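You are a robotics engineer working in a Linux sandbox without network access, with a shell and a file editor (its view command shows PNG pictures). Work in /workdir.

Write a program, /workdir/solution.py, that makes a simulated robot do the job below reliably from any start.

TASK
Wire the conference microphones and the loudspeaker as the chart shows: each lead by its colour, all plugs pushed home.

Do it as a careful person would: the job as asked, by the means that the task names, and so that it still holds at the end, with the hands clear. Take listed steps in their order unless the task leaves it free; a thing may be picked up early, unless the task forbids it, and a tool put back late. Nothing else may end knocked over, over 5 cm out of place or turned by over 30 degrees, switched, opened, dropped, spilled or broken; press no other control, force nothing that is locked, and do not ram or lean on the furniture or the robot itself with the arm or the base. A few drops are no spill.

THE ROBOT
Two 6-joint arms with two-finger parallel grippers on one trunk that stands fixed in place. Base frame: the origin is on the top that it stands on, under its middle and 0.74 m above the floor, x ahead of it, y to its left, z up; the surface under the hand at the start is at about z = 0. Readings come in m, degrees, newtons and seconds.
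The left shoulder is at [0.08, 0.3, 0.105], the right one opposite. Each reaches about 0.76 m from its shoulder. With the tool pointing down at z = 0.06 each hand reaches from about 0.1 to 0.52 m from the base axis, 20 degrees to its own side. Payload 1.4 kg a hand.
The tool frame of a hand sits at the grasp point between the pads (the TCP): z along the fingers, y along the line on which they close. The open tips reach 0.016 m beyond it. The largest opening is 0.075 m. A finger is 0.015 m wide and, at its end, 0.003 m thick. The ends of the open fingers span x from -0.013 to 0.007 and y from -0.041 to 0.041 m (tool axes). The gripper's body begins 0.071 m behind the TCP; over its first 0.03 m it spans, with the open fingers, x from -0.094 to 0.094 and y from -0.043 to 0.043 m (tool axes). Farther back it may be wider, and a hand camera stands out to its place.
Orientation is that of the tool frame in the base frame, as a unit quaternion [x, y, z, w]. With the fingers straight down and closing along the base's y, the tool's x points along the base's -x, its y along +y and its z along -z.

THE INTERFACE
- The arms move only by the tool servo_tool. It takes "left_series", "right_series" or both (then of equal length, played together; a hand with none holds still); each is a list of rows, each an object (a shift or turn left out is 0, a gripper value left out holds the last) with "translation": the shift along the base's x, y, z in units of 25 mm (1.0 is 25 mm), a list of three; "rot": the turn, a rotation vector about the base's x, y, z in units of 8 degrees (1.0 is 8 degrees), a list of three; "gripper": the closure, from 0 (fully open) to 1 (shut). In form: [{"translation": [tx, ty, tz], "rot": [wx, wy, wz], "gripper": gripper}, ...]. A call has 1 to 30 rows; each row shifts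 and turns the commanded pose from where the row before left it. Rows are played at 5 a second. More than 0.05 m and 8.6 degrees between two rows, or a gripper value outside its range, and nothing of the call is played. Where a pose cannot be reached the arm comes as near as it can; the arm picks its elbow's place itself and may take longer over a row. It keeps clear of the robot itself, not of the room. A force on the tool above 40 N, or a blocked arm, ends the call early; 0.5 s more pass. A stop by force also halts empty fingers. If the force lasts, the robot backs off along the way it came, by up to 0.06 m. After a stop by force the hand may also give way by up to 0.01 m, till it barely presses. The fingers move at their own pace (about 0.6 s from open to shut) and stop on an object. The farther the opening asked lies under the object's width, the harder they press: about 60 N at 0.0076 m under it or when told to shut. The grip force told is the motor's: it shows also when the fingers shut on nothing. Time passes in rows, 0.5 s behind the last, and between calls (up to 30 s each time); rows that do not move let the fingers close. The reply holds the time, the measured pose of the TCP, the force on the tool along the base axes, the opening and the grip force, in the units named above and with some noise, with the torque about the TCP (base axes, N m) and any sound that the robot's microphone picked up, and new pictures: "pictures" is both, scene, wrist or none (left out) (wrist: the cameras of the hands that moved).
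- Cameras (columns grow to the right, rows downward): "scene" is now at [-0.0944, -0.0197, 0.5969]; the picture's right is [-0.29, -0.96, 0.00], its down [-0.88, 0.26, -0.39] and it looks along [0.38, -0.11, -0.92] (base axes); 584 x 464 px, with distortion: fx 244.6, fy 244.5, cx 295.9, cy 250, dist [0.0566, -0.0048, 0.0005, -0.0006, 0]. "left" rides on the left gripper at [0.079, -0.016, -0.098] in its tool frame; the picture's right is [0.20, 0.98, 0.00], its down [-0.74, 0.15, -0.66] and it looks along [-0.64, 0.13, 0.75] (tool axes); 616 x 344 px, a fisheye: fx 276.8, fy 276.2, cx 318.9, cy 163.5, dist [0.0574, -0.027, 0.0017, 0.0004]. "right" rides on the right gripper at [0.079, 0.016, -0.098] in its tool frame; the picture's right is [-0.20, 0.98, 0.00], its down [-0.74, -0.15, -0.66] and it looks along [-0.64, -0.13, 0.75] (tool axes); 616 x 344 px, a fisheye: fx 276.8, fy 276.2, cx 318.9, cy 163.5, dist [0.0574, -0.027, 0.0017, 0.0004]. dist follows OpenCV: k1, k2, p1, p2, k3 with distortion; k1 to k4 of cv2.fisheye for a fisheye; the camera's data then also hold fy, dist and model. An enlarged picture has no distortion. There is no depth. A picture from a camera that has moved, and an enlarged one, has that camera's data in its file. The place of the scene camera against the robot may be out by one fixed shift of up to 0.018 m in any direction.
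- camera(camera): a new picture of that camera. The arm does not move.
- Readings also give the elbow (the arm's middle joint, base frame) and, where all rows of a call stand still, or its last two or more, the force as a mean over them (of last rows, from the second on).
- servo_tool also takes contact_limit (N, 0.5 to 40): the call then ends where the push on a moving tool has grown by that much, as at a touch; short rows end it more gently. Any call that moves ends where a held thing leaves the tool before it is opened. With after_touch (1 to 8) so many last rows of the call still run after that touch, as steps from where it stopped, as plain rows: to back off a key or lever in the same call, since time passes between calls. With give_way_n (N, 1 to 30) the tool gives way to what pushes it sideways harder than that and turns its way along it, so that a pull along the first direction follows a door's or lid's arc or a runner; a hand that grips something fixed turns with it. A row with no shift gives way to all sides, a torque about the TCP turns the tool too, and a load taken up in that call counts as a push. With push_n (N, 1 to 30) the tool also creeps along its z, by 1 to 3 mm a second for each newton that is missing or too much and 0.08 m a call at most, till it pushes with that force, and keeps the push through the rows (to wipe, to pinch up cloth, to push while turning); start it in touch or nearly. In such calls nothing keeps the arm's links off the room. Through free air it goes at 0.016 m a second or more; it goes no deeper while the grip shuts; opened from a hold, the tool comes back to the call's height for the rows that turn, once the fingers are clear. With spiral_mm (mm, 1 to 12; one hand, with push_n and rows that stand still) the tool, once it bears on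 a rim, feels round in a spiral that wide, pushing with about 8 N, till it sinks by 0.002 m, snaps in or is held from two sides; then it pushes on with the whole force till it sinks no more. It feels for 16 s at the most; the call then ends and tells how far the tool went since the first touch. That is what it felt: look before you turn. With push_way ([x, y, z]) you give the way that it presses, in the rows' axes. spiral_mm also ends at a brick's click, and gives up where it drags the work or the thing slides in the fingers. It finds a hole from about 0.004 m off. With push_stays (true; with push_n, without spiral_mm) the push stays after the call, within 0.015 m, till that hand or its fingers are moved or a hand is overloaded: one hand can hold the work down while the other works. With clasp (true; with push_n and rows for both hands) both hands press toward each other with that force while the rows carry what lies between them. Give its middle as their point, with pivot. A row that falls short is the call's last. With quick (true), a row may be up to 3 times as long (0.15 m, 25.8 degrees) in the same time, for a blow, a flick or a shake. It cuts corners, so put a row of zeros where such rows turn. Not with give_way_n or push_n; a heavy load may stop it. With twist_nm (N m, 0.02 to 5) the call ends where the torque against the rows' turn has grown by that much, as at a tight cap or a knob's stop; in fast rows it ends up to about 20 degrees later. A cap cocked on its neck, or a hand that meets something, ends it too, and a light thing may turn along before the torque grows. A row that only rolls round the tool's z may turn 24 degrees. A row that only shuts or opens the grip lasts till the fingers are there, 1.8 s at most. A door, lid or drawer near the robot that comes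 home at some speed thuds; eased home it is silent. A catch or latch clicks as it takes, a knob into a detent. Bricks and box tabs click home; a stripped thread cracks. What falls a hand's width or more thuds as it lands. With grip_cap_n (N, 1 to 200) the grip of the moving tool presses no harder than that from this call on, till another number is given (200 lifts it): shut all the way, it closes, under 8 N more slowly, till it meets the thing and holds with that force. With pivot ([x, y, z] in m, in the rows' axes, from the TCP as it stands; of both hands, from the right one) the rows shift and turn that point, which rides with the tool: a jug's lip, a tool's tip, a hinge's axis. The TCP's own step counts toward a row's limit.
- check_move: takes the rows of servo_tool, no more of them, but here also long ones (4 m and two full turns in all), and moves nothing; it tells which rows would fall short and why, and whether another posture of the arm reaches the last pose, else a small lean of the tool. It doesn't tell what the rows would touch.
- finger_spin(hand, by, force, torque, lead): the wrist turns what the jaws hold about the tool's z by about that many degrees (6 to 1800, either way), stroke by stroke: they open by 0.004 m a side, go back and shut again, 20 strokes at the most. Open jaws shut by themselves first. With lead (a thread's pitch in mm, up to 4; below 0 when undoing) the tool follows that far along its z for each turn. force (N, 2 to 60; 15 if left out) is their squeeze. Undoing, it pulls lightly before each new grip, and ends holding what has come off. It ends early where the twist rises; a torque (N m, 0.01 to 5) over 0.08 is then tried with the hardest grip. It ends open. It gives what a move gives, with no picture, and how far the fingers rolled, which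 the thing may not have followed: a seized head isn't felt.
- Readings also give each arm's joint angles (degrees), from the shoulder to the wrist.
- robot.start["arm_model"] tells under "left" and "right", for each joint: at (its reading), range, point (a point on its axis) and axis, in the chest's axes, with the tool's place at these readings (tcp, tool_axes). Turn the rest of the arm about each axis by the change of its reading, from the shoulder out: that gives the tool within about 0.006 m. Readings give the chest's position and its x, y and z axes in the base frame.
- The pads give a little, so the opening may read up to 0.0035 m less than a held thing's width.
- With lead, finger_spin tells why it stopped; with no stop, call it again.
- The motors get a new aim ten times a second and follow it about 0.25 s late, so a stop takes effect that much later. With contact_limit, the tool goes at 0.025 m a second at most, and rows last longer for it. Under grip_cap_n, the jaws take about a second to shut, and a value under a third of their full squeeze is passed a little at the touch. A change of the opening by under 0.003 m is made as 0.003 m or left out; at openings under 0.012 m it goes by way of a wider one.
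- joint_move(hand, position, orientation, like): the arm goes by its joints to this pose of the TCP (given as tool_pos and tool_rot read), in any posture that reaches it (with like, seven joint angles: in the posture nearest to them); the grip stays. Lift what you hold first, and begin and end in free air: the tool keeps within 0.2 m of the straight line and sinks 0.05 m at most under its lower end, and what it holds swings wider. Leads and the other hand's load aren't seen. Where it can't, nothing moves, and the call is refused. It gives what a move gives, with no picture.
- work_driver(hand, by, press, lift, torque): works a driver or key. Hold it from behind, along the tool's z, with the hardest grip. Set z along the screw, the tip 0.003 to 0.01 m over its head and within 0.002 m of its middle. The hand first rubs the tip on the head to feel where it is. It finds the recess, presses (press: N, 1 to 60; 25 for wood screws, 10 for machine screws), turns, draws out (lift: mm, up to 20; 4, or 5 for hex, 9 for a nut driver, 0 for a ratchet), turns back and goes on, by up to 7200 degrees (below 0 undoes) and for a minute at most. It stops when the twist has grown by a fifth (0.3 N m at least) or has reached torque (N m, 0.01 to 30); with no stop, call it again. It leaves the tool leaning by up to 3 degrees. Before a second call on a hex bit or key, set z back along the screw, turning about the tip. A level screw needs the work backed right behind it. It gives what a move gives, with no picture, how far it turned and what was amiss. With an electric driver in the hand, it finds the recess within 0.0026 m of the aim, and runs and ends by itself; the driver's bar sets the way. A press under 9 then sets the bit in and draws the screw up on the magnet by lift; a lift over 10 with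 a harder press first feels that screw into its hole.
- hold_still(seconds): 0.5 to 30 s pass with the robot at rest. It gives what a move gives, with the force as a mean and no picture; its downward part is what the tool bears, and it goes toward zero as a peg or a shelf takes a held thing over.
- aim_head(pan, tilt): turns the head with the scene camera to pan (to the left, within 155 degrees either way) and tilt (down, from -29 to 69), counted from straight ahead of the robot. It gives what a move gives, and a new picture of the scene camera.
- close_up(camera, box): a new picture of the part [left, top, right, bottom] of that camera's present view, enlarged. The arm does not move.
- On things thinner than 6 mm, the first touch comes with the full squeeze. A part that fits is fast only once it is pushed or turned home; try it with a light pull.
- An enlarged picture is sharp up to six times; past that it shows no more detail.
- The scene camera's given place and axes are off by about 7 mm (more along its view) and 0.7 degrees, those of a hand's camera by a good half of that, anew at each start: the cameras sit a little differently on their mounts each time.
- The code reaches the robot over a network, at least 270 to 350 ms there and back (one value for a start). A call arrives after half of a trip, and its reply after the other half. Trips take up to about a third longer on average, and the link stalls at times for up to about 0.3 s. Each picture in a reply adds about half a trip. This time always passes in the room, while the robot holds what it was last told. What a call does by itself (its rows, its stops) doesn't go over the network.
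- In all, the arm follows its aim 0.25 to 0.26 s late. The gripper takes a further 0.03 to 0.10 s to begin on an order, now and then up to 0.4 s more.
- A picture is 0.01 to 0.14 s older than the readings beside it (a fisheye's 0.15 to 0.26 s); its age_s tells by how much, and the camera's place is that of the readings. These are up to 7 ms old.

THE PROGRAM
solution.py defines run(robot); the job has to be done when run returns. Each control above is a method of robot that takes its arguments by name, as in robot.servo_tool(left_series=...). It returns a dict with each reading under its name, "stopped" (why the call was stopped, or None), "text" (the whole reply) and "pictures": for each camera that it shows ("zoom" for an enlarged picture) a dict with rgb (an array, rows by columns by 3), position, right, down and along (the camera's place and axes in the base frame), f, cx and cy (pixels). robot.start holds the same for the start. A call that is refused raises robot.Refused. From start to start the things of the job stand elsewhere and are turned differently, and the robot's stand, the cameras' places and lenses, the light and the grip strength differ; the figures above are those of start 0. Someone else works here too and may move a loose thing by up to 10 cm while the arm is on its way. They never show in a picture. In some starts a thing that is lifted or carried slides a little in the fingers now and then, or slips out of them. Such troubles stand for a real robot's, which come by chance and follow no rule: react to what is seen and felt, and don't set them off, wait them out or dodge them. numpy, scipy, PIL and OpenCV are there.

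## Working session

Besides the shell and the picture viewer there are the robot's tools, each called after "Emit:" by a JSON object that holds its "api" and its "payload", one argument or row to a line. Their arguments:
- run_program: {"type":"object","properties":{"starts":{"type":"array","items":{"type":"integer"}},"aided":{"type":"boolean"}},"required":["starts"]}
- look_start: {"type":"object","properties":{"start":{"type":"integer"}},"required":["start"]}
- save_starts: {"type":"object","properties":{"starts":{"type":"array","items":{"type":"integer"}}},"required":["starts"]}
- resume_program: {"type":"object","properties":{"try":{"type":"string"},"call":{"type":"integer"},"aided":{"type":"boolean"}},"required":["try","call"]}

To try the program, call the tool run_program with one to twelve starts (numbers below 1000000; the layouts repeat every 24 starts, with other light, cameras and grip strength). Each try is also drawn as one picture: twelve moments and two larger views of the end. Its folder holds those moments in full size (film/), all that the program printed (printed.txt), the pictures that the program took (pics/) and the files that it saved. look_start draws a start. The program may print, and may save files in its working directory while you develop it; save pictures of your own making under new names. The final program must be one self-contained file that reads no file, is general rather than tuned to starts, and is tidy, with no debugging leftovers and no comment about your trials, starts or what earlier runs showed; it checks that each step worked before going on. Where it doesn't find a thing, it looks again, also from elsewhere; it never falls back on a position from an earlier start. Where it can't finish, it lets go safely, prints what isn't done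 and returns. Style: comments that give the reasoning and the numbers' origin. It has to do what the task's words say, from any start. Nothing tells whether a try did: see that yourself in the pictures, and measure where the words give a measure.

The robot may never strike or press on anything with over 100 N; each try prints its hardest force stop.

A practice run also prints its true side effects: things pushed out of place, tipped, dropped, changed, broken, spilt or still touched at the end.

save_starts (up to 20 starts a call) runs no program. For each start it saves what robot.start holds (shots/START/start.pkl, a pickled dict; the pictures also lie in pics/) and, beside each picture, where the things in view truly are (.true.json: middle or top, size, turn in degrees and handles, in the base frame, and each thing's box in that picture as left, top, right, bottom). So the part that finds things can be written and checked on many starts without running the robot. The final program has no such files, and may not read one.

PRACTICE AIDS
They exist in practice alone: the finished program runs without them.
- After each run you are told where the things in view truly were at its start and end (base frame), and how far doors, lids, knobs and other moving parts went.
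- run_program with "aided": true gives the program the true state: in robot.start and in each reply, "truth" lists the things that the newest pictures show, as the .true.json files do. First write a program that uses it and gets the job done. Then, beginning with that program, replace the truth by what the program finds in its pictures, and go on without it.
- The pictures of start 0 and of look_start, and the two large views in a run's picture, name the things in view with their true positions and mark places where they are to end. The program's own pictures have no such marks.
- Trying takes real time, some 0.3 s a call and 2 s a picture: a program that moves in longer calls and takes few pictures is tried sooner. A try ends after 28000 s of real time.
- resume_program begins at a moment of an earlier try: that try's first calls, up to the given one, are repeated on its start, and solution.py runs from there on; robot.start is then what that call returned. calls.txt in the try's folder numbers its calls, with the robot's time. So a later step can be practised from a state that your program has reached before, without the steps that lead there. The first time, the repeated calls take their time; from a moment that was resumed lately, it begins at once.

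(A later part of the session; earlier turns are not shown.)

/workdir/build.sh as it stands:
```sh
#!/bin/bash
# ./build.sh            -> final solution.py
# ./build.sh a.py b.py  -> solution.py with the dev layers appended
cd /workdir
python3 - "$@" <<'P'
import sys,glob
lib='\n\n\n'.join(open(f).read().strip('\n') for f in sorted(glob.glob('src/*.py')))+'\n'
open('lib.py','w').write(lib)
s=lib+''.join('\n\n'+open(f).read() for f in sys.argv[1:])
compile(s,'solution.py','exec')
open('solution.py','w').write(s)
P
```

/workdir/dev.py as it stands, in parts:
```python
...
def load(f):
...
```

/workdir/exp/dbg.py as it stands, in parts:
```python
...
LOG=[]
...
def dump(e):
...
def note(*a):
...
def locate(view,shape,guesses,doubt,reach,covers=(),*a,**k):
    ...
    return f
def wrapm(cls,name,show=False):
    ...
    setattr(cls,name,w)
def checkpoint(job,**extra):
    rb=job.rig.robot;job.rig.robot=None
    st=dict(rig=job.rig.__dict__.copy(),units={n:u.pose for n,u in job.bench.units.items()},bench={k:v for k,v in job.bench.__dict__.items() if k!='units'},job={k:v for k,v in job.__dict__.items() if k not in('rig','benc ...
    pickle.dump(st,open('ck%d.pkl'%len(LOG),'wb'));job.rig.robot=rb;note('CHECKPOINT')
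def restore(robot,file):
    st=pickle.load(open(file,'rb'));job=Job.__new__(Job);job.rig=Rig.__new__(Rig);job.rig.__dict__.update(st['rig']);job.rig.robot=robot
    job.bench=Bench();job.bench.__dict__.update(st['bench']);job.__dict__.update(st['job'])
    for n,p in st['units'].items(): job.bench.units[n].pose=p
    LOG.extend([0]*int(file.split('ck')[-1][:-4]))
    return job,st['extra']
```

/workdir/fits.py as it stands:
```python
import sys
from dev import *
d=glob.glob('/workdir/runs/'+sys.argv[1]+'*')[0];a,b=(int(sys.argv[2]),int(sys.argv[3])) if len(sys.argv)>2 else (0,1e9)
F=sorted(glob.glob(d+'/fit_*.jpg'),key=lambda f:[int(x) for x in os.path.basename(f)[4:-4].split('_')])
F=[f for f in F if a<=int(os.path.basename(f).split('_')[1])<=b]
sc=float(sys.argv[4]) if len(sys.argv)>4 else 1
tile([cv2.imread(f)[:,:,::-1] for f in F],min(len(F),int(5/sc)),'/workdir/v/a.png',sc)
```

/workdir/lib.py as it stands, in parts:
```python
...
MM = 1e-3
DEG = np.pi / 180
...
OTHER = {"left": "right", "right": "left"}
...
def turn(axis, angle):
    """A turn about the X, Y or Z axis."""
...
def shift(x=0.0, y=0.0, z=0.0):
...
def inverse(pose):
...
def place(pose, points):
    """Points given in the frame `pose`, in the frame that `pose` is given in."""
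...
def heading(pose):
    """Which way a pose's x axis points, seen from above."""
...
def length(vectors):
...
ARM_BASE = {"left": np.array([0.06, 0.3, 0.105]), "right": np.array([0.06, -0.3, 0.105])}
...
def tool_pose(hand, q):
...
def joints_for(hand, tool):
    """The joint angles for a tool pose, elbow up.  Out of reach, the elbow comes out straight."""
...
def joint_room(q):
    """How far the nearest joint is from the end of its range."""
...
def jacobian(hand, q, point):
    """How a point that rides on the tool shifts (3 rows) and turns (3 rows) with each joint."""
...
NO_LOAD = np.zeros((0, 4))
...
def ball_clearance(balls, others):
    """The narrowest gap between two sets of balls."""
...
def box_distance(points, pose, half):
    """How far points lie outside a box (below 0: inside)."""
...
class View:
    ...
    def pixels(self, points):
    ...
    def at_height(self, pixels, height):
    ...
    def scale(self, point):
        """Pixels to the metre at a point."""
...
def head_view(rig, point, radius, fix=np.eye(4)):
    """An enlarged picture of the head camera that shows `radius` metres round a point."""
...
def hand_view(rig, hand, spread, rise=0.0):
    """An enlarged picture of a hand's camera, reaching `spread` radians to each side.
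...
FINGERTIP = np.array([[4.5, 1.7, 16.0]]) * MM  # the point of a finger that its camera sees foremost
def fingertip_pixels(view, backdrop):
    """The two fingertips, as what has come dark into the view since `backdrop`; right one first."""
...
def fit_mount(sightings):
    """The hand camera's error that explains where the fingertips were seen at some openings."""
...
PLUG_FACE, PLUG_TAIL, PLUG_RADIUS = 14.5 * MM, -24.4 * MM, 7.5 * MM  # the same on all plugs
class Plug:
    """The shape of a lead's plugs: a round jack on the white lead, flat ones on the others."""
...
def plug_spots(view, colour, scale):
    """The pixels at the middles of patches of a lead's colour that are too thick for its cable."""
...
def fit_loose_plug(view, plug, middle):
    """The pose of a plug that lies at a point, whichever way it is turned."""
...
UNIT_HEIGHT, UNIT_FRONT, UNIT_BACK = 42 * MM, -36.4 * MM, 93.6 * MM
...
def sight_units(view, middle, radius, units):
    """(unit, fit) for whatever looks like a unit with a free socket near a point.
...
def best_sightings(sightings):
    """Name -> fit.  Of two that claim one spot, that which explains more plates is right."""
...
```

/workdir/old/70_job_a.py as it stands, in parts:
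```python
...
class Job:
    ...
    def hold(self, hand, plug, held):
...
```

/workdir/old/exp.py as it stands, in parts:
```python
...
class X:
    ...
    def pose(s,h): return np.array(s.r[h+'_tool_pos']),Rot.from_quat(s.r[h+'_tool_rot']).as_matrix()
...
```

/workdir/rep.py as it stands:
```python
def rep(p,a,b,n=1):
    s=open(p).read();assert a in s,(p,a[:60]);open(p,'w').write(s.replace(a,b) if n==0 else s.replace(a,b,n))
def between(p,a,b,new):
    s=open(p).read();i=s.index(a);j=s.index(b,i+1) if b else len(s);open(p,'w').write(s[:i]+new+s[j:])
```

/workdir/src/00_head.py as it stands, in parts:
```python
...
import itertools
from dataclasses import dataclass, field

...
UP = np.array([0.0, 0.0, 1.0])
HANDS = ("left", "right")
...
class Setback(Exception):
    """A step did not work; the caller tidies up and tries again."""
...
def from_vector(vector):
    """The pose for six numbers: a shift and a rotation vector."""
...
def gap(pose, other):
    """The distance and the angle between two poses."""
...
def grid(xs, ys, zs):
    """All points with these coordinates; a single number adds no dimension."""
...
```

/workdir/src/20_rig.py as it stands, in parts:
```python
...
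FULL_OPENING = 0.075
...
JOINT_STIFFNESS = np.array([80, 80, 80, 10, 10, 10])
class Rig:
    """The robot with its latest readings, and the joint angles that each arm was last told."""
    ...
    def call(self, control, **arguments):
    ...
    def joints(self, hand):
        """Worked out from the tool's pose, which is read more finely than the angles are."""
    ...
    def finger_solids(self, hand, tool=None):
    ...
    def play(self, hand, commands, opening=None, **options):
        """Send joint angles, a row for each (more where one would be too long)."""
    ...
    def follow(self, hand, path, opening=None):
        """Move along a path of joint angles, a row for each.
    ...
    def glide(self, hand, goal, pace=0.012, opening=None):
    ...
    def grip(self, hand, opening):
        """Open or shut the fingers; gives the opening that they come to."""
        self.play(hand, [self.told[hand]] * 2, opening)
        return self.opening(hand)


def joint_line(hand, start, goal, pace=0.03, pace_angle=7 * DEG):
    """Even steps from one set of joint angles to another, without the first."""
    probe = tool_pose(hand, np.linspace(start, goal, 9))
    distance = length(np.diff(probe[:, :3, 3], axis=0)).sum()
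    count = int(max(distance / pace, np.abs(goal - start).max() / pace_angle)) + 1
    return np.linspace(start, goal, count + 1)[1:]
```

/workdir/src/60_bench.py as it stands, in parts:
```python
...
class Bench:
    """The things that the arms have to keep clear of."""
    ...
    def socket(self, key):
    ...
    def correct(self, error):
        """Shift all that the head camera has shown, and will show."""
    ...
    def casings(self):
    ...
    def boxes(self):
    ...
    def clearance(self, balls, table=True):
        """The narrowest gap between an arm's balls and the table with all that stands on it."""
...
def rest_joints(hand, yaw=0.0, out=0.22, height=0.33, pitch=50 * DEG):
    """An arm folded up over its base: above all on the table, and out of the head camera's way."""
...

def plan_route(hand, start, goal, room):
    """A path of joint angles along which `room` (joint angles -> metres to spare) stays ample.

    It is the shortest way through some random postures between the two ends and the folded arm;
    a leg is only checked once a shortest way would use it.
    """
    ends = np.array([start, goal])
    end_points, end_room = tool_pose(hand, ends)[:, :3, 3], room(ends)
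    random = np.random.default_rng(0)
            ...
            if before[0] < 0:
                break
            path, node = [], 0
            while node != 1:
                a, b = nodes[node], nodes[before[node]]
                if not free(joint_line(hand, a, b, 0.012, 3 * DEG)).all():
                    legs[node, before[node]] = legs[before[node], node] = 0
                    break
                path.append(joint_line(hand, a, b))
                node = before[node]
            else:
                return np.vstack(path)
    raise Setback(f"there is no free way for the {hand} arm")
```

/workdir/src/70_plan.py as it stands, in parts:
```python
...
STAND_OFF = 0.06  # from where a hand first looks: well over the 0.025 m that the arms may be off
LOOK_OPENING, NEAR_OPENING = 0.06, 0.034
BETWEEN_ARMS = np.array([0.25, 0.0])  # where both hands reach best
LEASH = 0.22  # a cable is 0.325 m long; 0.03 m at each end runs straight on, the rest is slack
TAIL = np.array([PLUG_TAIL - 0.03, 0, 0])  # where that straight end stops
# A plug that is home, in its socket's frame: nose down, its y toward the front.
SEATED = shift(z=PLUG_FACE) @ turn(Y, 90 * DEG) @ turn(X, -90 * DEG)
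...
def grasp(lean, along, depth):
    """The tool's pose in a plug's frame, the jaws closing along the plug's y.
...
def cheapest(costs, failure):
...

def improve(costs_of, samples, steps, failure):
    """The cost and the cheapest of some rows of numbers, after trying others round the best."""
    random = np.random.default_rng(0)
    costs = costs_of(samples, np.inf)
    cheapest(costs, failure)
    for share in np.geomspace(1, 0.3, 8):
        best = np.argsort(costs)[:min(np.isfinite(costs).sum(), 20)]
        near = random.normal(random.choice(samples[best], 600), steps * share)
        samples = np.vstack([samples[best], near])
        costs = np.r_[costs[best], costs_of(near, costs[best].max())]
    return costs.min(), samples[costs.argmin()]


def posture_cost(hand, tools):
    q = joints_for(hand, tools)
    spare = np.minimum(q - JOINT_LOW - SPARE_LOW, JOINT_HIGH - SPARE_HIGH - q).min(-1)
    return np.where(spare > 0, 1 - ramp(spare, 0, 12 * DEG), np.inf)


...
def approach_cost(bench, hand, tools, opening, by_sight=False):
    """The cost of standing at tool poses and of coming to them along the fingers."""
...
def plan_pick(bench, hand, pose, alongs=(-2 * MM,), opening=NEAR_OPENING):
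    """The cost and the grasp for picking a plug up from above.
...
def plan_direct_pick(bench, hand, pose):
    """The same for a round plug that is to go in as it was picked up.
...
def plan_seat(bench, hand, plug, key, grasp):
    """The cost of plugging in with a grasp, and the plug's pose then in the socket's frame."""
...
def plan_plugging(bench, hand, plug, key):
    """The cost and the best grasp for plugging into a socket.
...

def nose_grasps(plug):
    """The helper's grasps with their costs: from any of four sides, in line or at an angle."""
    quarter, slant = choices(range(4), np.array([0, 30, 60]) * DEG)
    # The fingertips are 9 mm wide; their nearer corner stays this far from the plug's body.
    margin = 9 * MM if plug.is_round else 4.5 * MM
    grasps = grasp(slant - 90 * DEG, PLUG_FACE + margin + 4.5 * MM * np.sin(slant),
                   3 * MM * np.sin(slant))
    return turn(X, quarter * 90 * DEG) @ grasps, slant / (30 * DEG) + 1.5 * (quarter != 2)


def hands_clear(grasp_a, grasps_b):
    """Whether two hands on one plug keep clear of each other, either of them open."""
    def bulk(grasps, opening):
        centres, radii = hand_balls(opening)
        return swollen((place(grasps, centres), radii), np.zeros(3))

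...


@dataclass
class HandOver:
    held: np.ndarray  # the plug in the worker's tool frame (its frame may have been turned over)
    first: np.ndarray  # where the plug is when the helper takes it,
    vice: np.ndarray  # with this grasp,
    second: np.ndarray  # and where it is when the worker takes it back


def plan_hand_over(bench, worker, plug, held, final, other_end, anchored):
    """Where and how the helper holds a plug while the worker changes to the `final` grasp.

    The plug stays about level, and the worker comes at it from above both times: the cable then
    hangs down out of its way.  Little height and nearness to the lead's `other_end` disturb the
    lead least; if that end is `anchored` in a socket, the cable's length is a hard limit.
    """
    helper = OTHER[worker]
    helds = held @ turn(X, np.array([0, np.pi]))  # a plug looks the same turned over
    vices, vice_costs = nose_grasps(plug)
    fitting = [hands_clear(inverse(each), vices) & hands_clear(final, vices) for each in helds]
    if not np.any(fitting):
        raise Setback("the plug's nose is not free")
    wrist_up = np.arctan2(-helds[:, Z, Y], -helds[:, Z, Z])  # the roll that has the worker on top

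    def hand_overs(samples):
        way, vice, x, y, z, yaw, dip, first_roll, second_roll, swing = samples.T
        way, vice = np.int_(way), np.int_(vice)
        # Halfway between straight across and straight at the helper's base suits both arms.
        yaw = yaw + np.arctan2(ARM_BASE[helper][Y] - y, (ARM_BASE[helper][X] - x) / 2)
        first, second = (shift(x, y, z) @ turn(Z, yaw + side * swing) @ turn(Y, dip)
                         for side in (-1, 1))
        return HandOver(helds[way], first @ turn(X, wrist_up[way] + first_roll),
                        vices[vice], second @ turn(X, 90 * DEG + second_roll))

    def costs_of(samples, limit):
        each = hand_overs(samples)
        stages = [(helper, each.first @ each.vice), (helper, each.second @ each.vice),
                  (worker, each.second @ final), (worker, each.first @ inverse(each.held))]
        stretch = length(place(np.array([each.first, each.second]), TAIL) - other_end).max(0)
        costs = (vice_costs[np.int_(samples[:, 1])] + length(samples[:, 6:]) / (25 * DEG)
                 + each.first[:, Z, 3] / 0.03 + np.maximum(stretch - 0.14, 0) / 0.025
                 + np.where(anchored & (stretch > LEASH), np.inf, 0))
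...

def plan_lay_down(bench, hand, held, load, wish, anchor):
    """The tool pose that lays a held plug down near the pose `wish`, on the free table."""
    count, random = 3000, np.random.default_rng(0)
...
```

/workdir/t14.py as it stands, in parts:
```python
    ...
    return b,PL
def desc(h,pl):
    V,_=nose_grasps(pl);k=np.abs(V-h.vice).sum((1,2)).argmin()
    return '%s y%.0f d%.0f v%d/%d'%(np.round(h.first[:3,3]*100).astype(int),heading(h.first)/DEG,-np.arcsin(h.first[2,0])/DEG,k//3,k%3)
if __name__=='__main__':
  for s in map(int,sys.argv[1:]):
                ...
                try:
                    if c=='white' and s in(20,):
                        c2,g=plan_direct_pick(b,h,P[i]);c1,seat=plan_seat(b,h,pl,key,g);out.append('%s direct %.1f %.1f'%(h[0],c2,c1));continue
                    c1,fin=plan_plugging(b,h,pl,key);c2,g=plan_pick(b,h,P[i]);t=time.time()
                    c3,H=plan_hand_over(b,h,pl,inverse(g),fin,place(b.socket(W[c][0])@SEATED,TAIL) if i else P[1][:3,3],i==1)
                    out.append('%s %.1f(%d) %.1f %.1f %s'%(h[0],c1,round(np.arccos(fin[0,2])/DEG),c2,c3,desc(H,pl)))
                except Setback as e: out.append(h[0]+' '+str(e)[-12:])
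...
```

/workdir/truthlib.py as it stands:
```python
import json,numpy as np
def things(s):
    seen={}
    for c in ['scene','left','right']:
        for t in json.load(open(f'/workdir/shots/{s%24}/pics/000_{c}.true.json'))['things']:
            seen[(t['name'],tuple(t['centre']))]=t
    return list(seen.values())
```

```bash
cd /workdir && python3 - <<'P'
from rep import *
f='src/70_plan.py'
between(f,'def improve(','def posture_cost(','''def improve(costs_of, middle, spread):
    """The cheapest row of numbers and its cost, sought at random and then round the best ones."""
    random = np.random.default_rng(0)
    samples = random.normal(middle, spread, (2500, len(middle)))
    costs = costs_of(samples, np.inf)
    for share in np.geomspace(0.4, 0.1, 5 * np.isfinite(costs).any()):
        best = np.argsort(costs)[:min(np.isfinite(costs).sum(), 12)]
        near = random.normal(random.choice(samples[best], 250), share * spread)
        samples = np.vstack([samples[best], near])
        costs = np.r_[costs[best], costs_of(near, costs[best].max())]
    return costs.min(), samples[costs.argmin()]


''')
between(f,'def nose_grasps(','def hands_clear(','''def nose_grasp(plug, quarter, slant):
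    """The helper's grasp: on the nose's narrow or wide sides, in line with it or at a slant."""
    # The fingertips are 9 mm wide; their nearer corner stays this far from the plug's body.
    margin = 9 * MM if plug.is_round else 4.5 * MM
    along = PLUG_FACE + margin + 4.5 * MM * np.sin(slant)
    return turn(X, quarter * 90 * DEG) @ grasp(slant - 90 * DEG, along, 3 * MM * np.sin(slant))


''')
between(f,'@dataclass\nclass HandOver','def plan_lay_down(','''@dataclass
class Meeting:
    cost: float
    pose: np.ndarray = None  # of the plug
    grasps: dict = None  # by hand


def plan_meeting(bench, worker, hold, vice, other_end, anchored):
    """Where the worker, with the grasp `hold`, and the helper, with `vice`, can share a plug.

    The plug stays about level with the worker above it: the cable then hangs down out of the way.
    Little height and nearness to the lead's `other_end` disturb the lead least; if that end is
    `anchored` in a socket, the cable's length is a hard limit.
    """
    helper = OTHER[worker]
    vices = (TURNED_OVER @ vice)[hands_clear(hold, TURNED_OVER @ vice)]
    if not len(vices):
        return Meeting(np.inf)
    wrist_up = np.arctan2(-hold[Y, Z], -hold[Z, Z])

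    def meetings(samples):
        side, x, y, z, yaw, dip, roll = samples.T
        # Halfway between straight across and straight at the helper's base suits both arms.
        yaw = yaw + np.arctan2(ARM_BASE[helper][Y] - y, (ARM_BASE[helper][X] - x) / 2)
        poses = shift(x, y, z) @ turn(Z, yaw) @ turn(Y, dip) @ turn(X, wrist_up + roll)
        return poses, {helper: vices[-np.int_(side > 0)], worker: hold}

    def costs_of(samples, limit):
        poses, grasps = meetings(samples)
        tools = {hand: poses @ each for hand, each in grasps.items()}
        stretch = length(place(poses, TAIL) - other_end)
        costs = (length(samples[:, 5:]) / (30 * DEG) + poses[:, Z, 3] / 0.05
                 + np.maximum(stretch - 0.14, 0) / 0.05
                 + np.where(anchored & (stretch > LEASH), np.inf, 0))
        for hand in tools:  # reach first, as clearances take long to work out
            fine = costs < limit
            costs[fine] += np.where(posture_cost(hand, tools[hand][fine]) < 1, 0, np.inf)
        for hand in tools:
            fine = costs < limit
            costs[fine] += approach_cost(bench, hand, tools[hand][fine], NEAR_OPENING)
        return costs

    cost, best = improve(costs_of, np.r_[0, BETWEEN_ARMS, 0.15, 0, 0, 0],
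                         np.r_[1, 0.08, 0.1, 0.03, 25 * DEG, 20 * DEG, 20 * DEG])
    return Meeting(cost, *meetings(best))


def plan_hand_over(bench, worker, plug, hold, final, other_end, anchored):
    """The two meetings by which the worker changes from the grasp `hold` to the `final` one."""
    plans = []
    for slant in (0, 30, 60):
        for quarter in (0, 1):
            vice = nose_grasp(plug, quarter, slant * DEG)
            both = [plan_meeting(bench, worker, each, vice, other_end, anchored)
                    for each in (hold, final)]
            plans.append((both[0].cost + both[1].cost + slant / 30 + quarter, both))
            if plans[-1][0] < 7.5:  # low, level and roomy: nothing would be much better
                return plans[-1]
    return plans[cheapest(np.array([cost for cost, _ in plans]), "the hands cannot meet")]


''')
rep(f,'''# A plug that is home, in''','''TURNED_OVER = turn(X, np.array([0, np.pi]))  # a plug is the same either way up
# A plug that is home, in''')
s=open('t14.py').read()
a=s.index('def desc');b=s.index("if __name__")
s=s[:a]+'''def desc(H,w):
    v=H[0].grasps[OTHER[w]]
    return 'q%d s%d '%(abs(v[1,1])<.5,round(np.arccos(-v[0,2])/DEG))+' '.join('%s y%.0f d%.0f'%(np.round(m.pose[:3,3]*100).astype(int),heading(m.pose)/DEG,-np.arcsin(m.pose[2,0])/DEG) for m in H)
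'''+s[b:]
s=s.replace("inverse(g),fin","g,fin").replace("desc(H,pl)","desc(H,h)").replace("s in(20,)","s in(20,23)")
open('t14.py','w').write(s)
P
./build.sh && time python3 t14.py 20 23 0
```

```text
20 w 0 l direct 0.2 0.0 | r ind the plug
20 w 1 l direct 0.1 1.3 | r ind the plug
20 r 0 l 4.2(42) 0.0 9.5 q0 s0 [38 22 14] y-93 d-23 [26 18 10] y-99 d-6 | r  at CHAIR IN
20 r 1 l 3.3(33) 0.0 7.5 q0 s0 [27  6  9] y-121 d-26 [29 12 10] y-110 d-6 | r CONTROL MICS
20 b 0 l 4.2(42) 0.0 4.9 q0 s0 [21  4  6] y-108 d-32 [25 14  8] y-103 d-13 | r at CHAIR OUT
20 b 1 l 4.2(42) 0.0 5.6 q0 s0 [24  3  8] y-124 d-25 [30 11  9] y-112 d-9 | r  at GUEST IN
20 y 0 l 4.2(42) 0.0 6.2 q0 s0 [19  3  7] y-110 d-31 [21  9 10] y-95 d-21 | r at GUEST OUT
20 y 1 l 4.2(42) 0.0 6.3 q0 s0 [20 -1  7] y-125 d-29 [26  5 14] y-112 d-14 | r  at CLERK IN
23 w 0 l direct 0.5 0.0 | r ind the plug
23 w 1 l ind the plug | r ind the plug
23 r 0 l 4.2(42) 0.0 9.5 q0 s0 [33 28 12] y-74 d-25 [30 14 13] y-121 d-1 | r  at CHAIR IN
23 r 1 l 3.3(33) 0.0 10.0 q1 s0 [27  9 12] y-123 d-17 [25  7 17] y-109 d-7 | r CONTROL MICS
23 b 0 l 4.2(42) 0.0 6.9 q0 s0 [15 -4  8] y-138 d-27 [18 -2 14] y-127 d-16 | r at CHAIR OUT
23 b 1 l 4.2(42) 0.0 7.5 q0 s0 [24 -3  9] y-133 d-32 [25  8 13] y-118 d-9 | r  at GUEST IN
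23 y 0 l 4.2(42) 0.3 6.8 q1 s0 [12  1  6] y-92 d-38 [16  1 12] y-126 d-14 | r at GUEST OUT
23 y 1 l 4.2(42) 1.1 7.0 q1 s0 [18 -3  6] y-125 d-39 [17  2 14] y-122 d-13 | r  at CLERK IN
0 w 0 l 3.3(33) 0.0 4.9 q0 s0 [28 10  9] y-77 d-23 [29 10 11] y-93 d-3 | r  at the plug
0 w 1 l 4.0(33) 0.0 4.7 q0 s0 [33  9  8] y-99 d-27 [30  8 10] y-97 d-5 | r t SPEAKER IN
0 r 0 l 4.2(42) 0.0 4.3 q0 s0 [ 26 -12   6] y-94 d-32 [27  8  8] y-97 d-12 | r 4.2(42) 0.0 4.7 q0 s0 [24  1  7] y93 d-31 [31 -5  8] y103 d-7
0 r 1 l 3.3(33) 0.0 5.3 q0 s0 [30 -8  8] y-101 d-27 [35  1 13] y-107 d-3 | r 3.3(33) 0.1 4.8 q0 s0 [31  0  7] y101 d-30 [31 -7 11] y100 d-4
0 b 0 l 5.1(51) 0.3 5.6 q0 s0 [ 27 -12   8] y-111 d-27 [ 33 -13  12] y-128 d-21 | r 4.2(42) 0.0 4.0 q0 s0 [30 -5  6] y104 d-32 [ 26 -15   7] y90 d-7
0 b 1 l  at GUEST IN | r 4.2(42) 0.0 4.5 q0 s0 [32 -4  8] y91 d-27 [ 30 -10   7] y101 d-8
0 y 0 l at GUEST OUT | r 4.2(42) 0.0 5.0 q0 s0 [ 31 -20   8] y91 d-24 [ 30 -21   8] y86 d-10
0 y 1 l  at CLERK IN | r 4.2(42) 0.0 5.1 q0 s0 [ 34 -13   9] y109 d-23 [ 32 -15   9] y88 d-12
0.4399075508117676
real	0m37.545s
user	0m36.725s
sys	0m0.418s
```

```bash
cd /workdir && python3 - <<'P'
from rep import *
f='src/70_plan.py'
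rep(f,"length(samples[:, 5:]) / (30 * DEG) + poses[:, Z, 3] / 0.05","length(samples[:, 5:]) / (30 * DEG) + np.abs(poses[:, Z, 3] - 0.12) / 0.04")
rep(f,"if plans[-1][0] < 7.5:","if plans[-1][0] < 3:")
P
cat > src/80_sight.py <<'P'
# ------------------------------------------------------------------------------------------------
# What the head camera finds on the table
# ------------------------------------------------------------------------------------------------

TILE = 0.22  # the radius of a view in which a plug is still some 30 pixels wide
TILES = grid((0.46, 0.22, 0.7), (0, -0.28, 0.28, -0.56, 0.56), 0.02).reshape(-1, 3)


class Lookout:
    def __init__(self, rig, bench):
        self.rig, self.bench = rig, bench
        self.pan = None

    def view(self, middle, radius):
        """Turns the head only for what lies far to a side, where the lens is least true."""
        pan = 30 * round(np.arctan2(middle[Y], middle[X] + 0.3) / (75 * DEG))
        if pan != self.pan:
            self.rig.call("aim_head", pan=pan, tilt=50)
            self.pan = pan
        return head_view(self.rig, middle, radius, self.bench.head_fix)

    def find_units(self):
        """Search the table for all units.  Their known height shows the camera's error in that."""
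        units, sightings = self.bench.units, []
        for middle in TILES:
            view = self.view(middle, TILE)
            sightings += sight_units(view, middle, 0.3, units.values())
            fits = best_sightings(sightings)
            if sum(fit.support > 0.75 for fit in fits.values()) == len(units):
                break
        if len(fits) < len(units):
            raise Setback(f"not in sight: {', '.join(set(units) - set(fits))}")
        height = np.median([fit.pose[Z, 3] for fit in fits.values()])
        for name, fit in fits.items():
            units[name].pose = at_level(view, fit.pose, height)
        self.bench.correct(UP * (UNIT_HEIGHT - height))

    def loose_plugs(self, plug, near, count):
        """The poses of up to `count` plugs that lie about, sought first `near` a point."""
        fits = []
        for middle in [near, *TILES[np.argsort(length(TILES - near))[:6]]]:
            view = self.view(middle, TILE)
            for pixel in plug_spots(view, plug.colour, view.scale(middle)):
                fits += [fit_loose_plug(view, plug, spot) for spot in self.resting(view, pixel)]
            found = []
            for fit in sorted(fits, key=lambda fit: -fit.support):
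                if fit.support > 0.58 and all(gap(fit.pose, pose)[0] > 0.02 for pose in found):
                    found.append(fit.pose)
            if len(found) >= count:
                break
        return found[:count]

    def resting(self, view, pixel):
        """Where a plug that is seen at a pixel may lie: on the table, or on top of a unit."""
        bench = self.bench
        low, high = (view.at_height(pixel, level + PLUG_RADIUS) for level in (0, UNIT_HEIGHT))
        on_unit = min(box_distance(high, *each) for each in bench.casings()) < 0.012
        for spot in [low, high] if on_unit else [low]:
            sight = np.linspace(spot, (spot + view.eye) / 2, 100)
            if (min(box_distance(sight, *each).min() for each in bench.boxes()) > -6 * MM
                    and all(gap(shift(*spot), bench.socket(key) @ SEATED)[0] > 0.03
                            for key in bench.plugged)):
                yield spot


def at_level(view, pose, height):
    """A pose, slid along the line of sight to a height."""
    middle = pose[:3, 3]
    return shift(*view.at_height(view.pixels(middle), height) - middle) @ pose
P
cat > src/85_hands.py <<'P'
# ------------------------------------------------------------------------------------------------
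# Handling a plug
# ------------------------------------------------------------------------------------------------

# What the shut jaws read on each part, in mm: the pads give by about one.
WIDTHS = {"flat body": (16.0, 14.1), "round body": (14.1, 14.1),
          "flat nose": (10.5, 7.0), "round nose": (5.4, 5.4)}  # across the plug's y, and its z


def turned_like(pose, other, angles=(0, 180)):
    """A plug's pose, rolled by that one of some angles which brings it nearest to another."""
    options = pose @ turn(X, np.array(angles) * DEG)
    return options[(options[:, :3, :3] * other[:3, :3]).sum((1, 2)).argmax()]


def squared(held, angles):
    """A plug's pose in the tool frame after the jaws have centred it and squared it up."""
    pitch = np.arctan2(-held[Z, X], held[X, X])
    return turned_like(shift(held[X, 3], 0, held[Z, 3]) @ turn(Y, pitch), held, angles)


def guesses_round(view, pose, depths, swings):
    """A pose, also nearer and further (mm), and swung about the line of sight (degrees)."""
    middle = pose[:3, 3]
    ray = (middle - view.eye) / length(middle - view.eye)
    return np.array([from_vector(np.r_[middle + ray * depth * MM, ray * swing * DEG])
                     @ shift(*-middle) @ pose for depth in depths for swing in swings])


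class Hands:
    def __init__(self, rig, bench):
        self.rig, self.bench = rig, bench
        self.plug = None  # the shape that is being handled
        self.anchor = None  # where its cable is fast, if the other end is in
        self.held = {}  # hand -> the plug's pose in its tool frame

    # -- moving ----------------------------------------------------------------------------------

    def fold(self, hand):
        """Lift a hand from where it starts and fold the arm, before anything is known of the room."""
        rig = self.rig
        tool, q = rig.tool(hand), rig.joints(hand)
        out = length(tool[:2, 3] - ARM_BASE[hand][:2])
        stops = [q, rest_joints(hand, q[0], out, min(tool[Z, 3] + 0.06, 0.3), 12 * DEG),
                 rest_joints(hand, q[0], out, 0.3, 40 * DEG), rest_joints(hand)]
        rig.follow(hand, np.vstack([joint_line(hand, a, b) for a, b in zip(stops, stops[1:])]))

    def calibrate(self, hand):
        """Find how the camera sits on a hand, against one background after another."""
        rig = self.rig
        for pitch in (58, 72, 50, 85, 65):
            posture = rest_joints(hand, out=0.24, height=0.37, pitch=pitch * DEG)
            rig.follow(hand, joint_line(hand, rig.joints(hand), posture), FULL_OPENING)
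            backdrop = hand_view(rig, hand, 0.27, 0.07)
            sightings = []
            for opening in (0.04, 0.012):
                opening = rig.grip(hand, opening)
                view = hand_view(rig, hand, 0.27, 0.07)
                sightings.append((view, rig.tool(hand), opening, fingertip_pixels(view, backdrop)))
            rig.grip(hand, FULL_OPENING)
            fix = None if any(s[-1] is None for s in sightings) else fit_mount(sightings)
            if fix is not None:
                rig.mount[hand] = fix @ rig.mount[hand]
                rig.follow(hand, joint_line(hand, rig.joints(hand), rest_joints(hand)))
                return
        raise Setback(f"the {hand} camera does not show its fingertips")

    def travel(self, hand, goal, opening=None):
        """Go to joint angles by a free way; with a plug, slowly and within its cable's reach."""
        rig = self.rig

        def room(q):
            balls = rig.balls(hand, q)
            gaps = [self.bench.clearance(balls), ball_clearance(balls, rig.balls(OTHER[hand]))]
            if hand in self.held and self.anchor is not None:
                tail = place(tool_pose(hand, q) @ self.held[hand], TAIL)
                gaps.append(LEASH + 0.04 - length(tail - self.anchor))
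            return np.min(gaps, 0)

        if joint_room(goal) < 0:
            raise Setback(f"the {hand} arm does not reach")
        if np.abs(goal - rig.joints(hand)).max() > 1.5 * DEG:
            pace = 0.015 if hand in self.held else 0.03
            rig.follow(hand, plan_route(hand, rig.joints(hand), goal, room, pace), opening)

    def stand_off(self, hand, tool):
        self.travel(hand, joints_for(hand, tool @ shift(z=-STAND_OFF)), LOOK_OPENING)

    def rest(self, hand):
        self.travel(hand, rest_joints(hand))

    # -- gripping --------------------------------------------------------------------------------

    def look_at_plug(self, hand, guess, first=False):
        """The plug's pose as a hand's camera sees it.  A first look searches much more widely."""
        rig = self.rig
        view = hand_view(rig, hand, 0.4 if first else 0.36, 0.15)
        guesses = guesses_round(view, guess, (0, -18, 18), (0, -10, 10)) if first else guess[None]
        fit = locate(view, self.plug, guesses, (20, 20, 20, 5, 5, 5), 0.035 if first else 0.012,
                     rig.finger_solids(hand))
        if fit.support < 0.45:
            raise Setback(f"the {hand} camera does not show the {self.plug.colour} plug")
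        return fit.pose

    def close_in(self, hand, pose, hold, opening=NEAR_OPENING):
        """Steer the open jaws round the plug, looking again after each move."""
        rig = self.rig
        for back, tolerance in ((0.02, 3.5 * MM), (0.0, 1.6 * MM)):
            for _ in range(4):
                rig.glide(hand, pose @ hold @ shift(z=-back), opening=opening)
                pose = self.look_at_plug(hand, pose)
                distance, angle = gap(*(tool @ shift(z=FINGERTIP[0, Z]) for tool in
                                        (rig.tool(hand), pose @ hold @ shift(z=-back))))
                if distance < tolerance and angle < 5 * DEG:
                    break
            if distance > 2.5 * tolerance:
                raise Setback(f"the {hand} hand does not get to the plug")
        return pose

    def take(self, hand, pose, part):
        """Shut the jaws on the plug's body or nose; their opening shows which way round it is."""
        rig = self.rig
        held = inverse(rig.tool(hand)) @ pose
        width = rig.grip(hand, 0.0) / MM
        off = np.abs(width - np.array(WIDTHS[("round " if self.plug.is_round else "flat ") + part]))
        self.hold(hand, squared(held, [90 * k for k in range(4) if off[k % 2] == off.min()]))
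        if off.min() > 1.6:
            raise Setback(f"the {hand} hand shut on {width:.1f} mm, not on a plug's {part}")

    def hold(self, hand, held):
        self.held[hand] = held
        axis = place(held, grid(np.linspace(-0.03, self.plug.tip - 0.005, 7), 0, 0))
        self.rig.load[hand] = np.c_[axis, np.full(len(axis), PLUG_RADIUS)]

    def let_go(self, hand):
        rig = self.rig
        rig.grip(hand, NEAR_OPENING)
        self.held.pop(hand, None)
        rig.load[hand] = NO_LOAD
        rig.glide(hand, rig.tool(hand) @ shift(z=-STAND_OFF))

    def pick(self, hand, pose, hold):
        rig = self.rig
        self.stand_off(hand, pose @ hold)
        seen = self.close_in(hand, self.look_at_plug(hand, pose, first=True), hold)
        self.take(hand, seen, "body")
        self.bench.correct((seen - pose)[:3, 3] * [0.4, 0.4, 0])
        rig.glide(hand, shift(z=0.05) @ rig.tool(hand))

    def pass_to(self, taker, meeting, part):
        rig, giver = self.rig, OTHER[taker]
        self.held[giver] = turned_like(self.held[giver], inverse(meeting.grasps[giver]))
        self.travel(giver, joints_for(giver, meeting.pose @ inverse(self.held[giver])))
        pose = rig.tool(giver) @ self.held[giver]
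        self.stand_off(taker, pose @ meeting.grasps[taker])
        self.plug.jaws = rig.finger_solids(giver, inverse(self.held[giver]))
        pose = self.close_in(taker, self.look_at_plug(taker, pose, True), meeting.grasps[taker])
        self.plug.jaws = ()
        self.take(taker, pose, part)
        self.let_go(giver)

    # -- plugging in -----------------------------------------------------------------------------

    def look_at_socket(self, hand, unit, first=False):
        """Update where the held plug and a unit are, from one picture of the hand's camera."""
        rig, plug = self.rig, self.plug
        view, tool = hand_view(rig, hand, 0.45, 0.15), rig.tool(hand)
        covers = rig.finger_solids(hand)
        fit = locate(view, plug, tool @ self.held[hand][None], (3, 1, 3, 1, 1.5, 1), 4 * MM, covers,
                     tool)
        if fit.support < 0.4:
            raise Setback(f"the {plug.colour} plug is no longer in place in the fingers")
        self.hold(hand, inverse(tool) @ fit.pose)
        covers += [place(fit.pose, plug.body), place(fit.pose, plug.nose)]
        guesses = guesses_round(view, unit.pose, *((range(-24, 25, 12), (0, -5, 5)) if first
                                                   else ((0, -7, 7), [0])))
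        fit = locate(view, unit, guesses, (20, 20, 20, 4, 4, 4), 0.03 if first else 0.015, covers)
        if fit.support < 0.45:
            raise Setback(f"the {hand} camera does not show {unit.name}")
        unit.pose = fit.pose

    def plug_in(self, hand, key, seat):
        rig, plug = self.rig, self.plug
        unit = replace(self.bench.units[key[0]])  # as this hand sees it, with its arm's errors
        nose = plug.tip - PLUG_FACE

        def hover(height):
            return unit.socket(key[1]) @ shift(z=nose + height) @ seat @ inverse(self.held[hand])

        def tip():
            return place(inverse(unit.socket(key[1])) @ rig.tool(hand) @ self.held[hand],
                         [plug.tip, 0, 0])

        self.travel(hand, joints_for(hand, hover(0.01) @ shift(z=-STAND_OFF)))
        self.look_at_socket(hand, unit, first=True)
        for _ in range(3):
            for height, tolerance in ((0.018, 5 * MM), (0.005, 1.2 * MM)):
                for _ in range(4):
                    rig.glide(hand, hover(height), 0.008)
                    self.look_at_socket(hand, unit)
                    if length(tip()[:2]) < tolerance:
                        break
            reply = rig.feel(hand, -unit.pose[:3, Z])
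            self.look_at_socket(hand, unit)
            if tip()[Z] < -2.5 * MM or snapped(reply):
                break
        else:
            raise Setback(f"the {plug.colour} plug does not find its way into {' '.join(key)}")
        for force in (8, 13, 18, 23, 28, 28):
            if not snapped(reply):
                point = place(rig.tool(hand) @ self.held[hand], [plug.tip, 0, 0])
                reply = rig.press(hand, point, -force * unit.pose[:3, Z])
        for _ in range(2):
            rig.press(hand, np.zeros(3), np.zeros(3))
        self.look_at_socket(hand, unit)
        if not snapped(reply):
            raise Setback(f"the {plug.colour} plug does not click into {' '.join(key)}")
        self.bench.plugged[key] = plug.colour
        self.let_go(hand)


def snapped(reply):
    return "snap" in str(reply.get("heard"))
P
cat > src/90_job.py <<'P'
# ------------------------------------------------------------------------------------------------
# The job
# ------------------------------------------------------------------------------------------------

def cheapest_of(plan, options):
    """The option with the cheapest plan, and that plan; a plan starts with its cost."""
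    plans, trouble = [], Setback("the plug is not in sight")
    for option in options:
        try:
            plans.append((option, plan(*option)))
        except Setback as setback:
            trouble = setback
    if not plans:
        raise trouble
    return min(plans, key=lambda each: each[1][0])


class Job:
    def __init__(self, robot):
        self.rig, self.bench = Rig(robot), Bench()
        self.lookout, self.hands = Lookout(self.rig, self.bench), Hands(self.rig, self.bench)
        self.wiring = {}  # (unit, socket) -> colour

    def prepare(self):
        for hand in HANDS:
            self.hands.fold(hand)
        for hand in HANDS:
            self.hands.calibrate(hand)
        self.lookout.find_units()
        self.wiring = {("CHAIR", "OUT"): "blue", ("GUEST", "IN"): "blue",
                       ("CHAIR", "IN"): "red", ("CONTROL", "MICS"): "red",
                       ("GUEST", "OUT"): "yellow", ("CLERK", "IN"): "yellow",
                       ("CONTROL", "SPEAKER"): "white", ("SPEAKER", "IN"): "white"}

    def connect(self, key):
        bench, hands = self.bench, self.hands
        plug = hands.plug = Plug(self.wiring[key])
        other = next(k for k, colour in self.wiring.items() if colour == plug.colour and k != key)
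        anchored = other in bench.plugged
        hands.anchor = place(bench.socket(other) @ SEATED, TAIL) if anchored else None
        near = place((bench.socket(key) + bench.socket(other)) / 2, [-0.1, 0, -0.03])
        poses = self.lookout.loose_plugs(plug, near, 2 - anchored)
        other_end = hands.anchor if anchored else np.mean(poses, 0)[:3, 3] if poses else None

        def plan(hand, pose):
            side = (pose[:3, 3] - near) @ (bench.socket(other) - bench.socket(key))[:3, 3] * 400
            if plug.is_round:
                with suppress(Setback):
                    cost, hold = plan_direct_pick(bench, hand, pose)
                    return side + cost + plan_seat(bench, hand, plug, key, hold)[0] + 3, hold, None
            cost, hold = plan_pick(bench, hand, pose)
            final_cost, final = plan_plugging(bench, hand, plug, key)
            return side + cost + final_cost, hold, final

        (worker, pose), (_, hold, final) = cheapest_of(plan, itertools.product(HANDS, poses))
        helper = OTHER[worker]
        hands.pick(worker, pose, hold)
        if final is not None:
            _, meetings = plan_hand_over(bench, worker, plug, inverse(hands.held[worker]), final,
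                                         other_end, anchored)
            hands.pass_to(helper, meetings[0], "nose")
            hands.pass_to(worker, meetings[1], "body")
            hands.rest(helper)
        hands.plug_in(worker, key, plan_seat(bench, worker, plug, key, inverse(hands.held[worker]))[1])
        hands.rest(worker)
P
python3 - <<'P'
from rep import *
rep('src/00_head.py','from dataclasses import dataclass, field','from contextlib import suppress\nfrom dataclasses import dataclass, replace')
rep('src/60_bench.py','def plan_route(hand, start, goal, room):','def plan_route(hand, start, goal, room, pace):')
rep('src/60_bench.py','path.append(joint_line(hand, a, b))','path.append(joint_line(hand, a, b, pace))')
rep('src/20_rig.py','''        return self.opening(hand)

''','''        return self.opening(hand)

    def feel(self, hand, way):
        """Let the robot press lightly and feel round for a hole."""
        reply = self.call("servo_tool", **{hand + "_series": [{}] * 5}, push_n=8, spiral_mm=4,
                          push_way=way.tolist())
        self.told[hand] = self.joints(hand)
        return reply

    def press(self, hand, point, force):
        """Press with a force at a point of the tool, by giving each joint the lead that it takes."""
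        q = self.joints(hand)
        goal = q + force @ jacobian(hand, q, point)[:3] / JOINT_STIFFNESS
        return self.play(hand, [(self.told[hand] + goal) / 2] + [goal] * 4)

''')
s=open('exp/dbg.py').read()
a=s.index('def checkpoint')
s=s[:a]+'''def checkpoint(job,**extra):
    d=lambda o:{k:v for k,v in o.__dict__.items() if k not in('rig','bench','robot','units','hands','lookout','plug')}
    st=dict(rig=d(job.rig),units={n:u.pose for n,u in job.bench.units.items()},bench=d(job.bench),job=d(job),hands=d(job.hands),lookout=d(job.lookout),plug=job.hands.plug and job.hands.plug.colour,extra=extra)
    pickle.dump(st,open('ck%d.pkl'%len(LOG),'wb'));note('CHECKPOINT')
def restore(robot,file):
    st=pickle.load(open(file,'rb'));job=Job.__new__(Job);job.rig=Rig.__new__(Rig);job.rig.__dict__.update(st['rig']);job.rig.robot=robot
    job.bench=Bench();job.bench.__dict__.update(st['bench']);job.__dict__.update(st['job'])
    job.hands=Hands(job.rig,job.bench);job.lookout=Lookout(job.rig,job.bench);job.hands.__dict__.update(st['hands']);job.lookout.__dict__.update(st['lookout'])
    job.hands.plug=st['plug'] and Plug(st['plug'])
    for n,p in st['units'].items(): job.bench.units[n].pose=p
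    LOG.extend([0]*int(file.split('ck')[-1][:-4]))
    return job,st['extra']
for _n in ('pick','pass_to','plug_in','let_go'): wrapm(Hands,_n)
_take=Hands.take
def _t(s,hand,pose,part):
    h0=inverse(s.rig.tool(hand))@pose
    try: _take(s,hand,pose,part)
    finally: note('take',hand,part,'%.1f'%(s.rig.opening(hand)*1e3),h0[:3,3]*1e3,'pitch %.0f'%(np.arctan2(-h0[2,0],h0[0,0])/DEG))
Hands.take=_t
_las=Hands.look_at_socket
def _l(s,hand,unit,*a,**k):
    _las(s,hand,unit,*a,**k)
    P=inverse(unit.pose)@s.rig.tool(hand)@s.held[hand]@shift(x=s.plug.tip)
    note('   tip',P[:3,3]*1e3,'axis',P[:2,0]/DEG,'yaw %.1f'%(np.arctan2(P[1,1],P[0,1])/DEG))
Hands.look_at_socket=_l
_press=Rig.press
def _p(s,hand,point,force):
    r=_press(s,hand,point,force);note('   press %.0f'%length(force),r.get(hand+'_mean force'),r.get('heard'));return r
Rig.press=_p
_connect=Job.connect
def _cn(s,key):
    checkpoint(s);note('CONNECT',key,'t=%.0f'%s.rig.reading['t'])
    try: _connect(s,key)
    except Setback as e: note('SETBACK',e);raise
Job.connect=_cn
'''
open('exp/dbg.py','w').write(s)
P
cat > exp/e13.py <<'P'
def run(robot):
    job=Job(robot);job.prepare()
    try:
        for key in job.wiring: job.connect(key)
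    except Setback as e: print(key,e)
    job.lookout.view(np.array([.35,-.08,0]),.35)
P
./build.sh exp/dbg.py exp/e13.py
```

```text
(no output)
```

Emit:
{"api": "run_program", "payload": {
  "starts": [3]
}}

```text
start 3: the program ran to its end; ended at 189 s after 91 calls; force stops 0; side effects: conf blue a is still touched; conf blue lead is still touched; picture: runs/023_start3/film.png
truly, at the start (base frame, m): white lead middle [0.186, 0.178, 0.003]; white plug middle [0.275, 0.218, 0.008], turned -87.0 degrees; white plug middle [0.278, 0.146, 0.008], turned -87.0 degrees; red lead middle [0.236, 0.019, 0.003]; red plug middle [0.309, 0.082, 0.008], turned -71.0 degrees; red plug middle [0.332, 0.014, 0.008], turned -71.0 degrees; blue lead middle [0.218, -0.132, 0.003]; blue plug middle [0.308, -0.095, 0.008], turned -90.0 degrees; blue plug middle [0.308, -0.167, 0.008], turned -90.0 degrees; yellow lead middle [0.233, -0.309, 0.003]; yellow plug middle [0.327, -0.286, 0.008], turned -99.0 degrees; yellow plug middle [0.317, -0.358, 0.008], turned -98.0 degrees; loudspeaker middle [0.518, 0.249, 0.076], turned -79.0 degrees; guest microphone middle [0.463, -0.25, 0.115], turned -90.0 degrees; clerk microphone middle [0.46, -0.389, 0.115], turned -88.0 degrees; control unit middle [0.463, 0.08, 0.021], turned -90.0 degrees
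truly, at the end (base frame, m): white lead middle [0.186, 0.178, 0.003]; white plug middle [0.275, 0.218, 0.008], turned -87.0 degrees; white plug middle [0.278, 0.146, 0.008], turned -87.0 degrees; red lead middle [0.236, 0.019, 0.003]; red plug middle [0.309, 0.082, 0.008], turned -71.0 degrees; red plug middle [0.332, 0.014, 0.008], turned -71.0 degrees; blue lead middle [0.448, -0.135, 0.094]; blue plug middle [0.433, -0.133, 0.058], turned 2.0 degrees; blue plug middle [0.359, -0.133, 0.019], turned -22.0 degrees; yellow lead middle [0.233, -0.31, 0.003]; yellow plug middle [0.328, -0.287, 0.008], turned -97.0 degrees; yellow plug middle [0.317, -0.358, 0.008], turned -98.0 degrees; chair microphone middle [0.461, -0.099, 0.115], turned -89.0 degrees; guest microphone middle [0.463, -0.25, 0.115], turned -90.0 degrees; wiring chart middle [0.642, -0.08, 0.133], turned -90.0 degrees; control unit middle [0.463, 0.08, 0.021], turned -90.0 degrees
('CHAIR', 'OUT') the right arm was stopped: stopped in row 5 (right hand): the arm was blocked; the commanded pose is now the measured one
```

```bash
cd /workdir && cat runs/023_start3/notes.txt | cut -c1-220; python3 fits.py 023 56 99
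```

```text
[22] CHECKPOINT
[22] CONNECT ('CHAIR', 'OUT') t=28
[23] pick right t=28
[25]   fit 0.87 [  0.5 -12.2  -4.    4.8   0.3   0.1]
[27]   fit 0.92 [ 1.7  1.  -0.3  0.2  0.3 -0.1]
[29]   fit 0.95 [-0.7  0.1  0.4  0.   0.2 -0.2]
[31]   fit 0.85 [0.4 0.5 0.4 0.1 0.3 0.1]
[33]   fit 0.86 [ 0.  -0.  -0.1 -0.1 -0.1 -0.1]
[35]   fit 0.87 [-0.  -0.1  0.1  0.3 -0.1  0.1]
[36] take right body 15.8 [-1.9  1.2 13.3] pitch -160
[37] pass_to left nose t=60
[40]   fit 0.81 [ 6.1  5.5 13.1 -2.6  2.1  0.4]
[42]   fit 0.87 [-0.4  0.6  0.1  0.2  0.2 -0.1]
[44]   fit 0.91 [-0.3  0.1  0.2  0.3  0.1  0.1]
[46]   fit 0.90 [ 0.4  0.1 -0.1  0.   0.   0.1]
[47] take left nose 10.4 [-1.4  0.2 34.9] pitch 90
[47] let_go right t=78
[49] pass_to right body t=82
[53]   fit 0.99 [ -3.9 -10.2   7.4   1.6  -1.2   2.7]
[55]   fit 0.94 [-1.  -0.8  0.2  2.2  0.7  0.1]
[57]   fit 0.91 [-0.3 -0.6  0.2 -1.5 -0.2 -0.3]
[59]   fit 0.92 [ 0.6  0.1 -0.2 -0.1  0.1  0.1]
[61]   fit 0.96 [-0.8 -0.4  0.3 -0.  -0.1 -0. ]
[62] take right body 14.0 [ 0.2 -1.4 10.4] pitch -48
[62] let_go left t=107
[65] plug_in right ('CHAIR', 'OUT') t=117
[67]   fit 0.92 [ 0.2 -0.6 -0.3  0.3 -0.3  0.3]
[67]   fit 0.88 [ 19.7  -3.3 -18.2   0.3   1.5  -0.4]
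[67]    tip [-41.5 -26.6  56.5] axis [ 1.  -0.1] yaw -179.7
[69]   fit 0.92 [ 0.   0.1  0.  -0.  -0.1  0.3]
[69]   fit 0.77 [ 1.6 -0.8  1.4  0.2  0.3 -0.2]
[69]    tip [ -4.1 -32.7  14.7] axis [-0.1 -0.2] yaw -179.3
[71]   fit 0.92 [ 0.  -0.1  0.  -0.   0.1  0.3]
[71]   fit 0.75 [ 0.4  0.5 -0.2 -0.1 -0.   0.1]
[71]    tip [ -3.5 -34.7   2.1] axis [-1.2  0.2] yaw 179.3
[73]   fit 0.93 [ 0.  -0.1 -0.  -0.   0.   0. ]
[73]   fit 0.76 [ 0.  -0.   0.1  0.   0.  -0.1]
[73]    tip [  0.2 -34.9   4. ] axis [-0.3 -0.3] yaw -180.0
[74] EXTRA None {'the right tool went since the first touch': [-0.0067, 0.0028, -0.0015]}
[75]   fit 0.92 [-0.1  0.5  0.   0.2  0.   1.3]
[75]   fit 0.59 [-1.5  3.8 -2.9  0.2  0.3  1.1]
[75]    tip [ -1.4 -32.8  -0.5] axis [ 8.1 -3.6] yaw 173.3
[77]   fit 0.71 [ 0.   0.  -0.  -0.4 -0.  -0.2]
[77]   fit 0.72 [-1.2 -0.2  1.5  0.1  0.1 -0.4]
[77]    tip [ -0.7 -32.4  -1.3] axis [-2.2 -1.5] yaw -178.3
[79]   fit 0.78 [-0.   0.3  0.   0.4 -0.   0.6]
[79]   fit 0.69 [ 0.3  0.3 -0.2  0.1 -0.2  0.1]
[79]    tip [ -2.1 -33.7  -7.4] axis [-2.1 -0.4] yaw -180.0
[81]   fit 0.78 [-0.1  0.2  0.   0.2 -0.2 -0.4]
[81]   fit 0.70 [ 0.1  0.1 -0.1 -0.1  0.1 -0.1]
[81]    tip [ -2.1 -33.6  -7.4] axis [-1.5 -0.8] yaw -179.7
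[83]   fit 0.79 [ 0.1 -0.4 -0.  -0.3  0.2 -0.5]
[83]   fit 0.69 [-0.  -0.1  0.   0.   0.1  0.1]
[83]    tip [ -1.5 -33.8  -7.5] axis [-1.  -0.9] yaw -179.6
[85]   fit 0.77 [-0.1  0.4 -0.   0.1  0.   0.5]
[85]   fit 0.71 [-0.2  0.2  0.  -0.1  0.  -0.1]
[85]    tip [ -2.1 -33.7  -7.4] axis [-2.2 -0. ] yaw -179.5
[86] EXTRA None {'the right tool went since the first touch': [-0.0002, 0.0005, -0.0009]}
[87]   fit 0.76 [ 0.1 -0.4 -0.   0.1  0.2  0.1]
[87]   fit 0.70 [ 0.4 -0.5 -0.3 -0.   0.   0. ]
[87]    tip [ -1.7 -34.   -8.5] axis [-1.9 -1.2] yaw -179.2
[88]    press 8 [-7.31, -6.85, 19.8] None
[89]    press 13 [-9.8, -7.21, 27.13] None
[90] EXTRA stopped in row 5 (right hand): the arm was blocked; the commanded pose is now the measured one {'stopped in row 5 (right hand)': 'the arm was blocked; the commanded pose is now the measured one'}
[90] SETBACK the right arm was stopped: stopped in row 5 (right hand): the arm was blocked; the commanded pose is now the measured one
```

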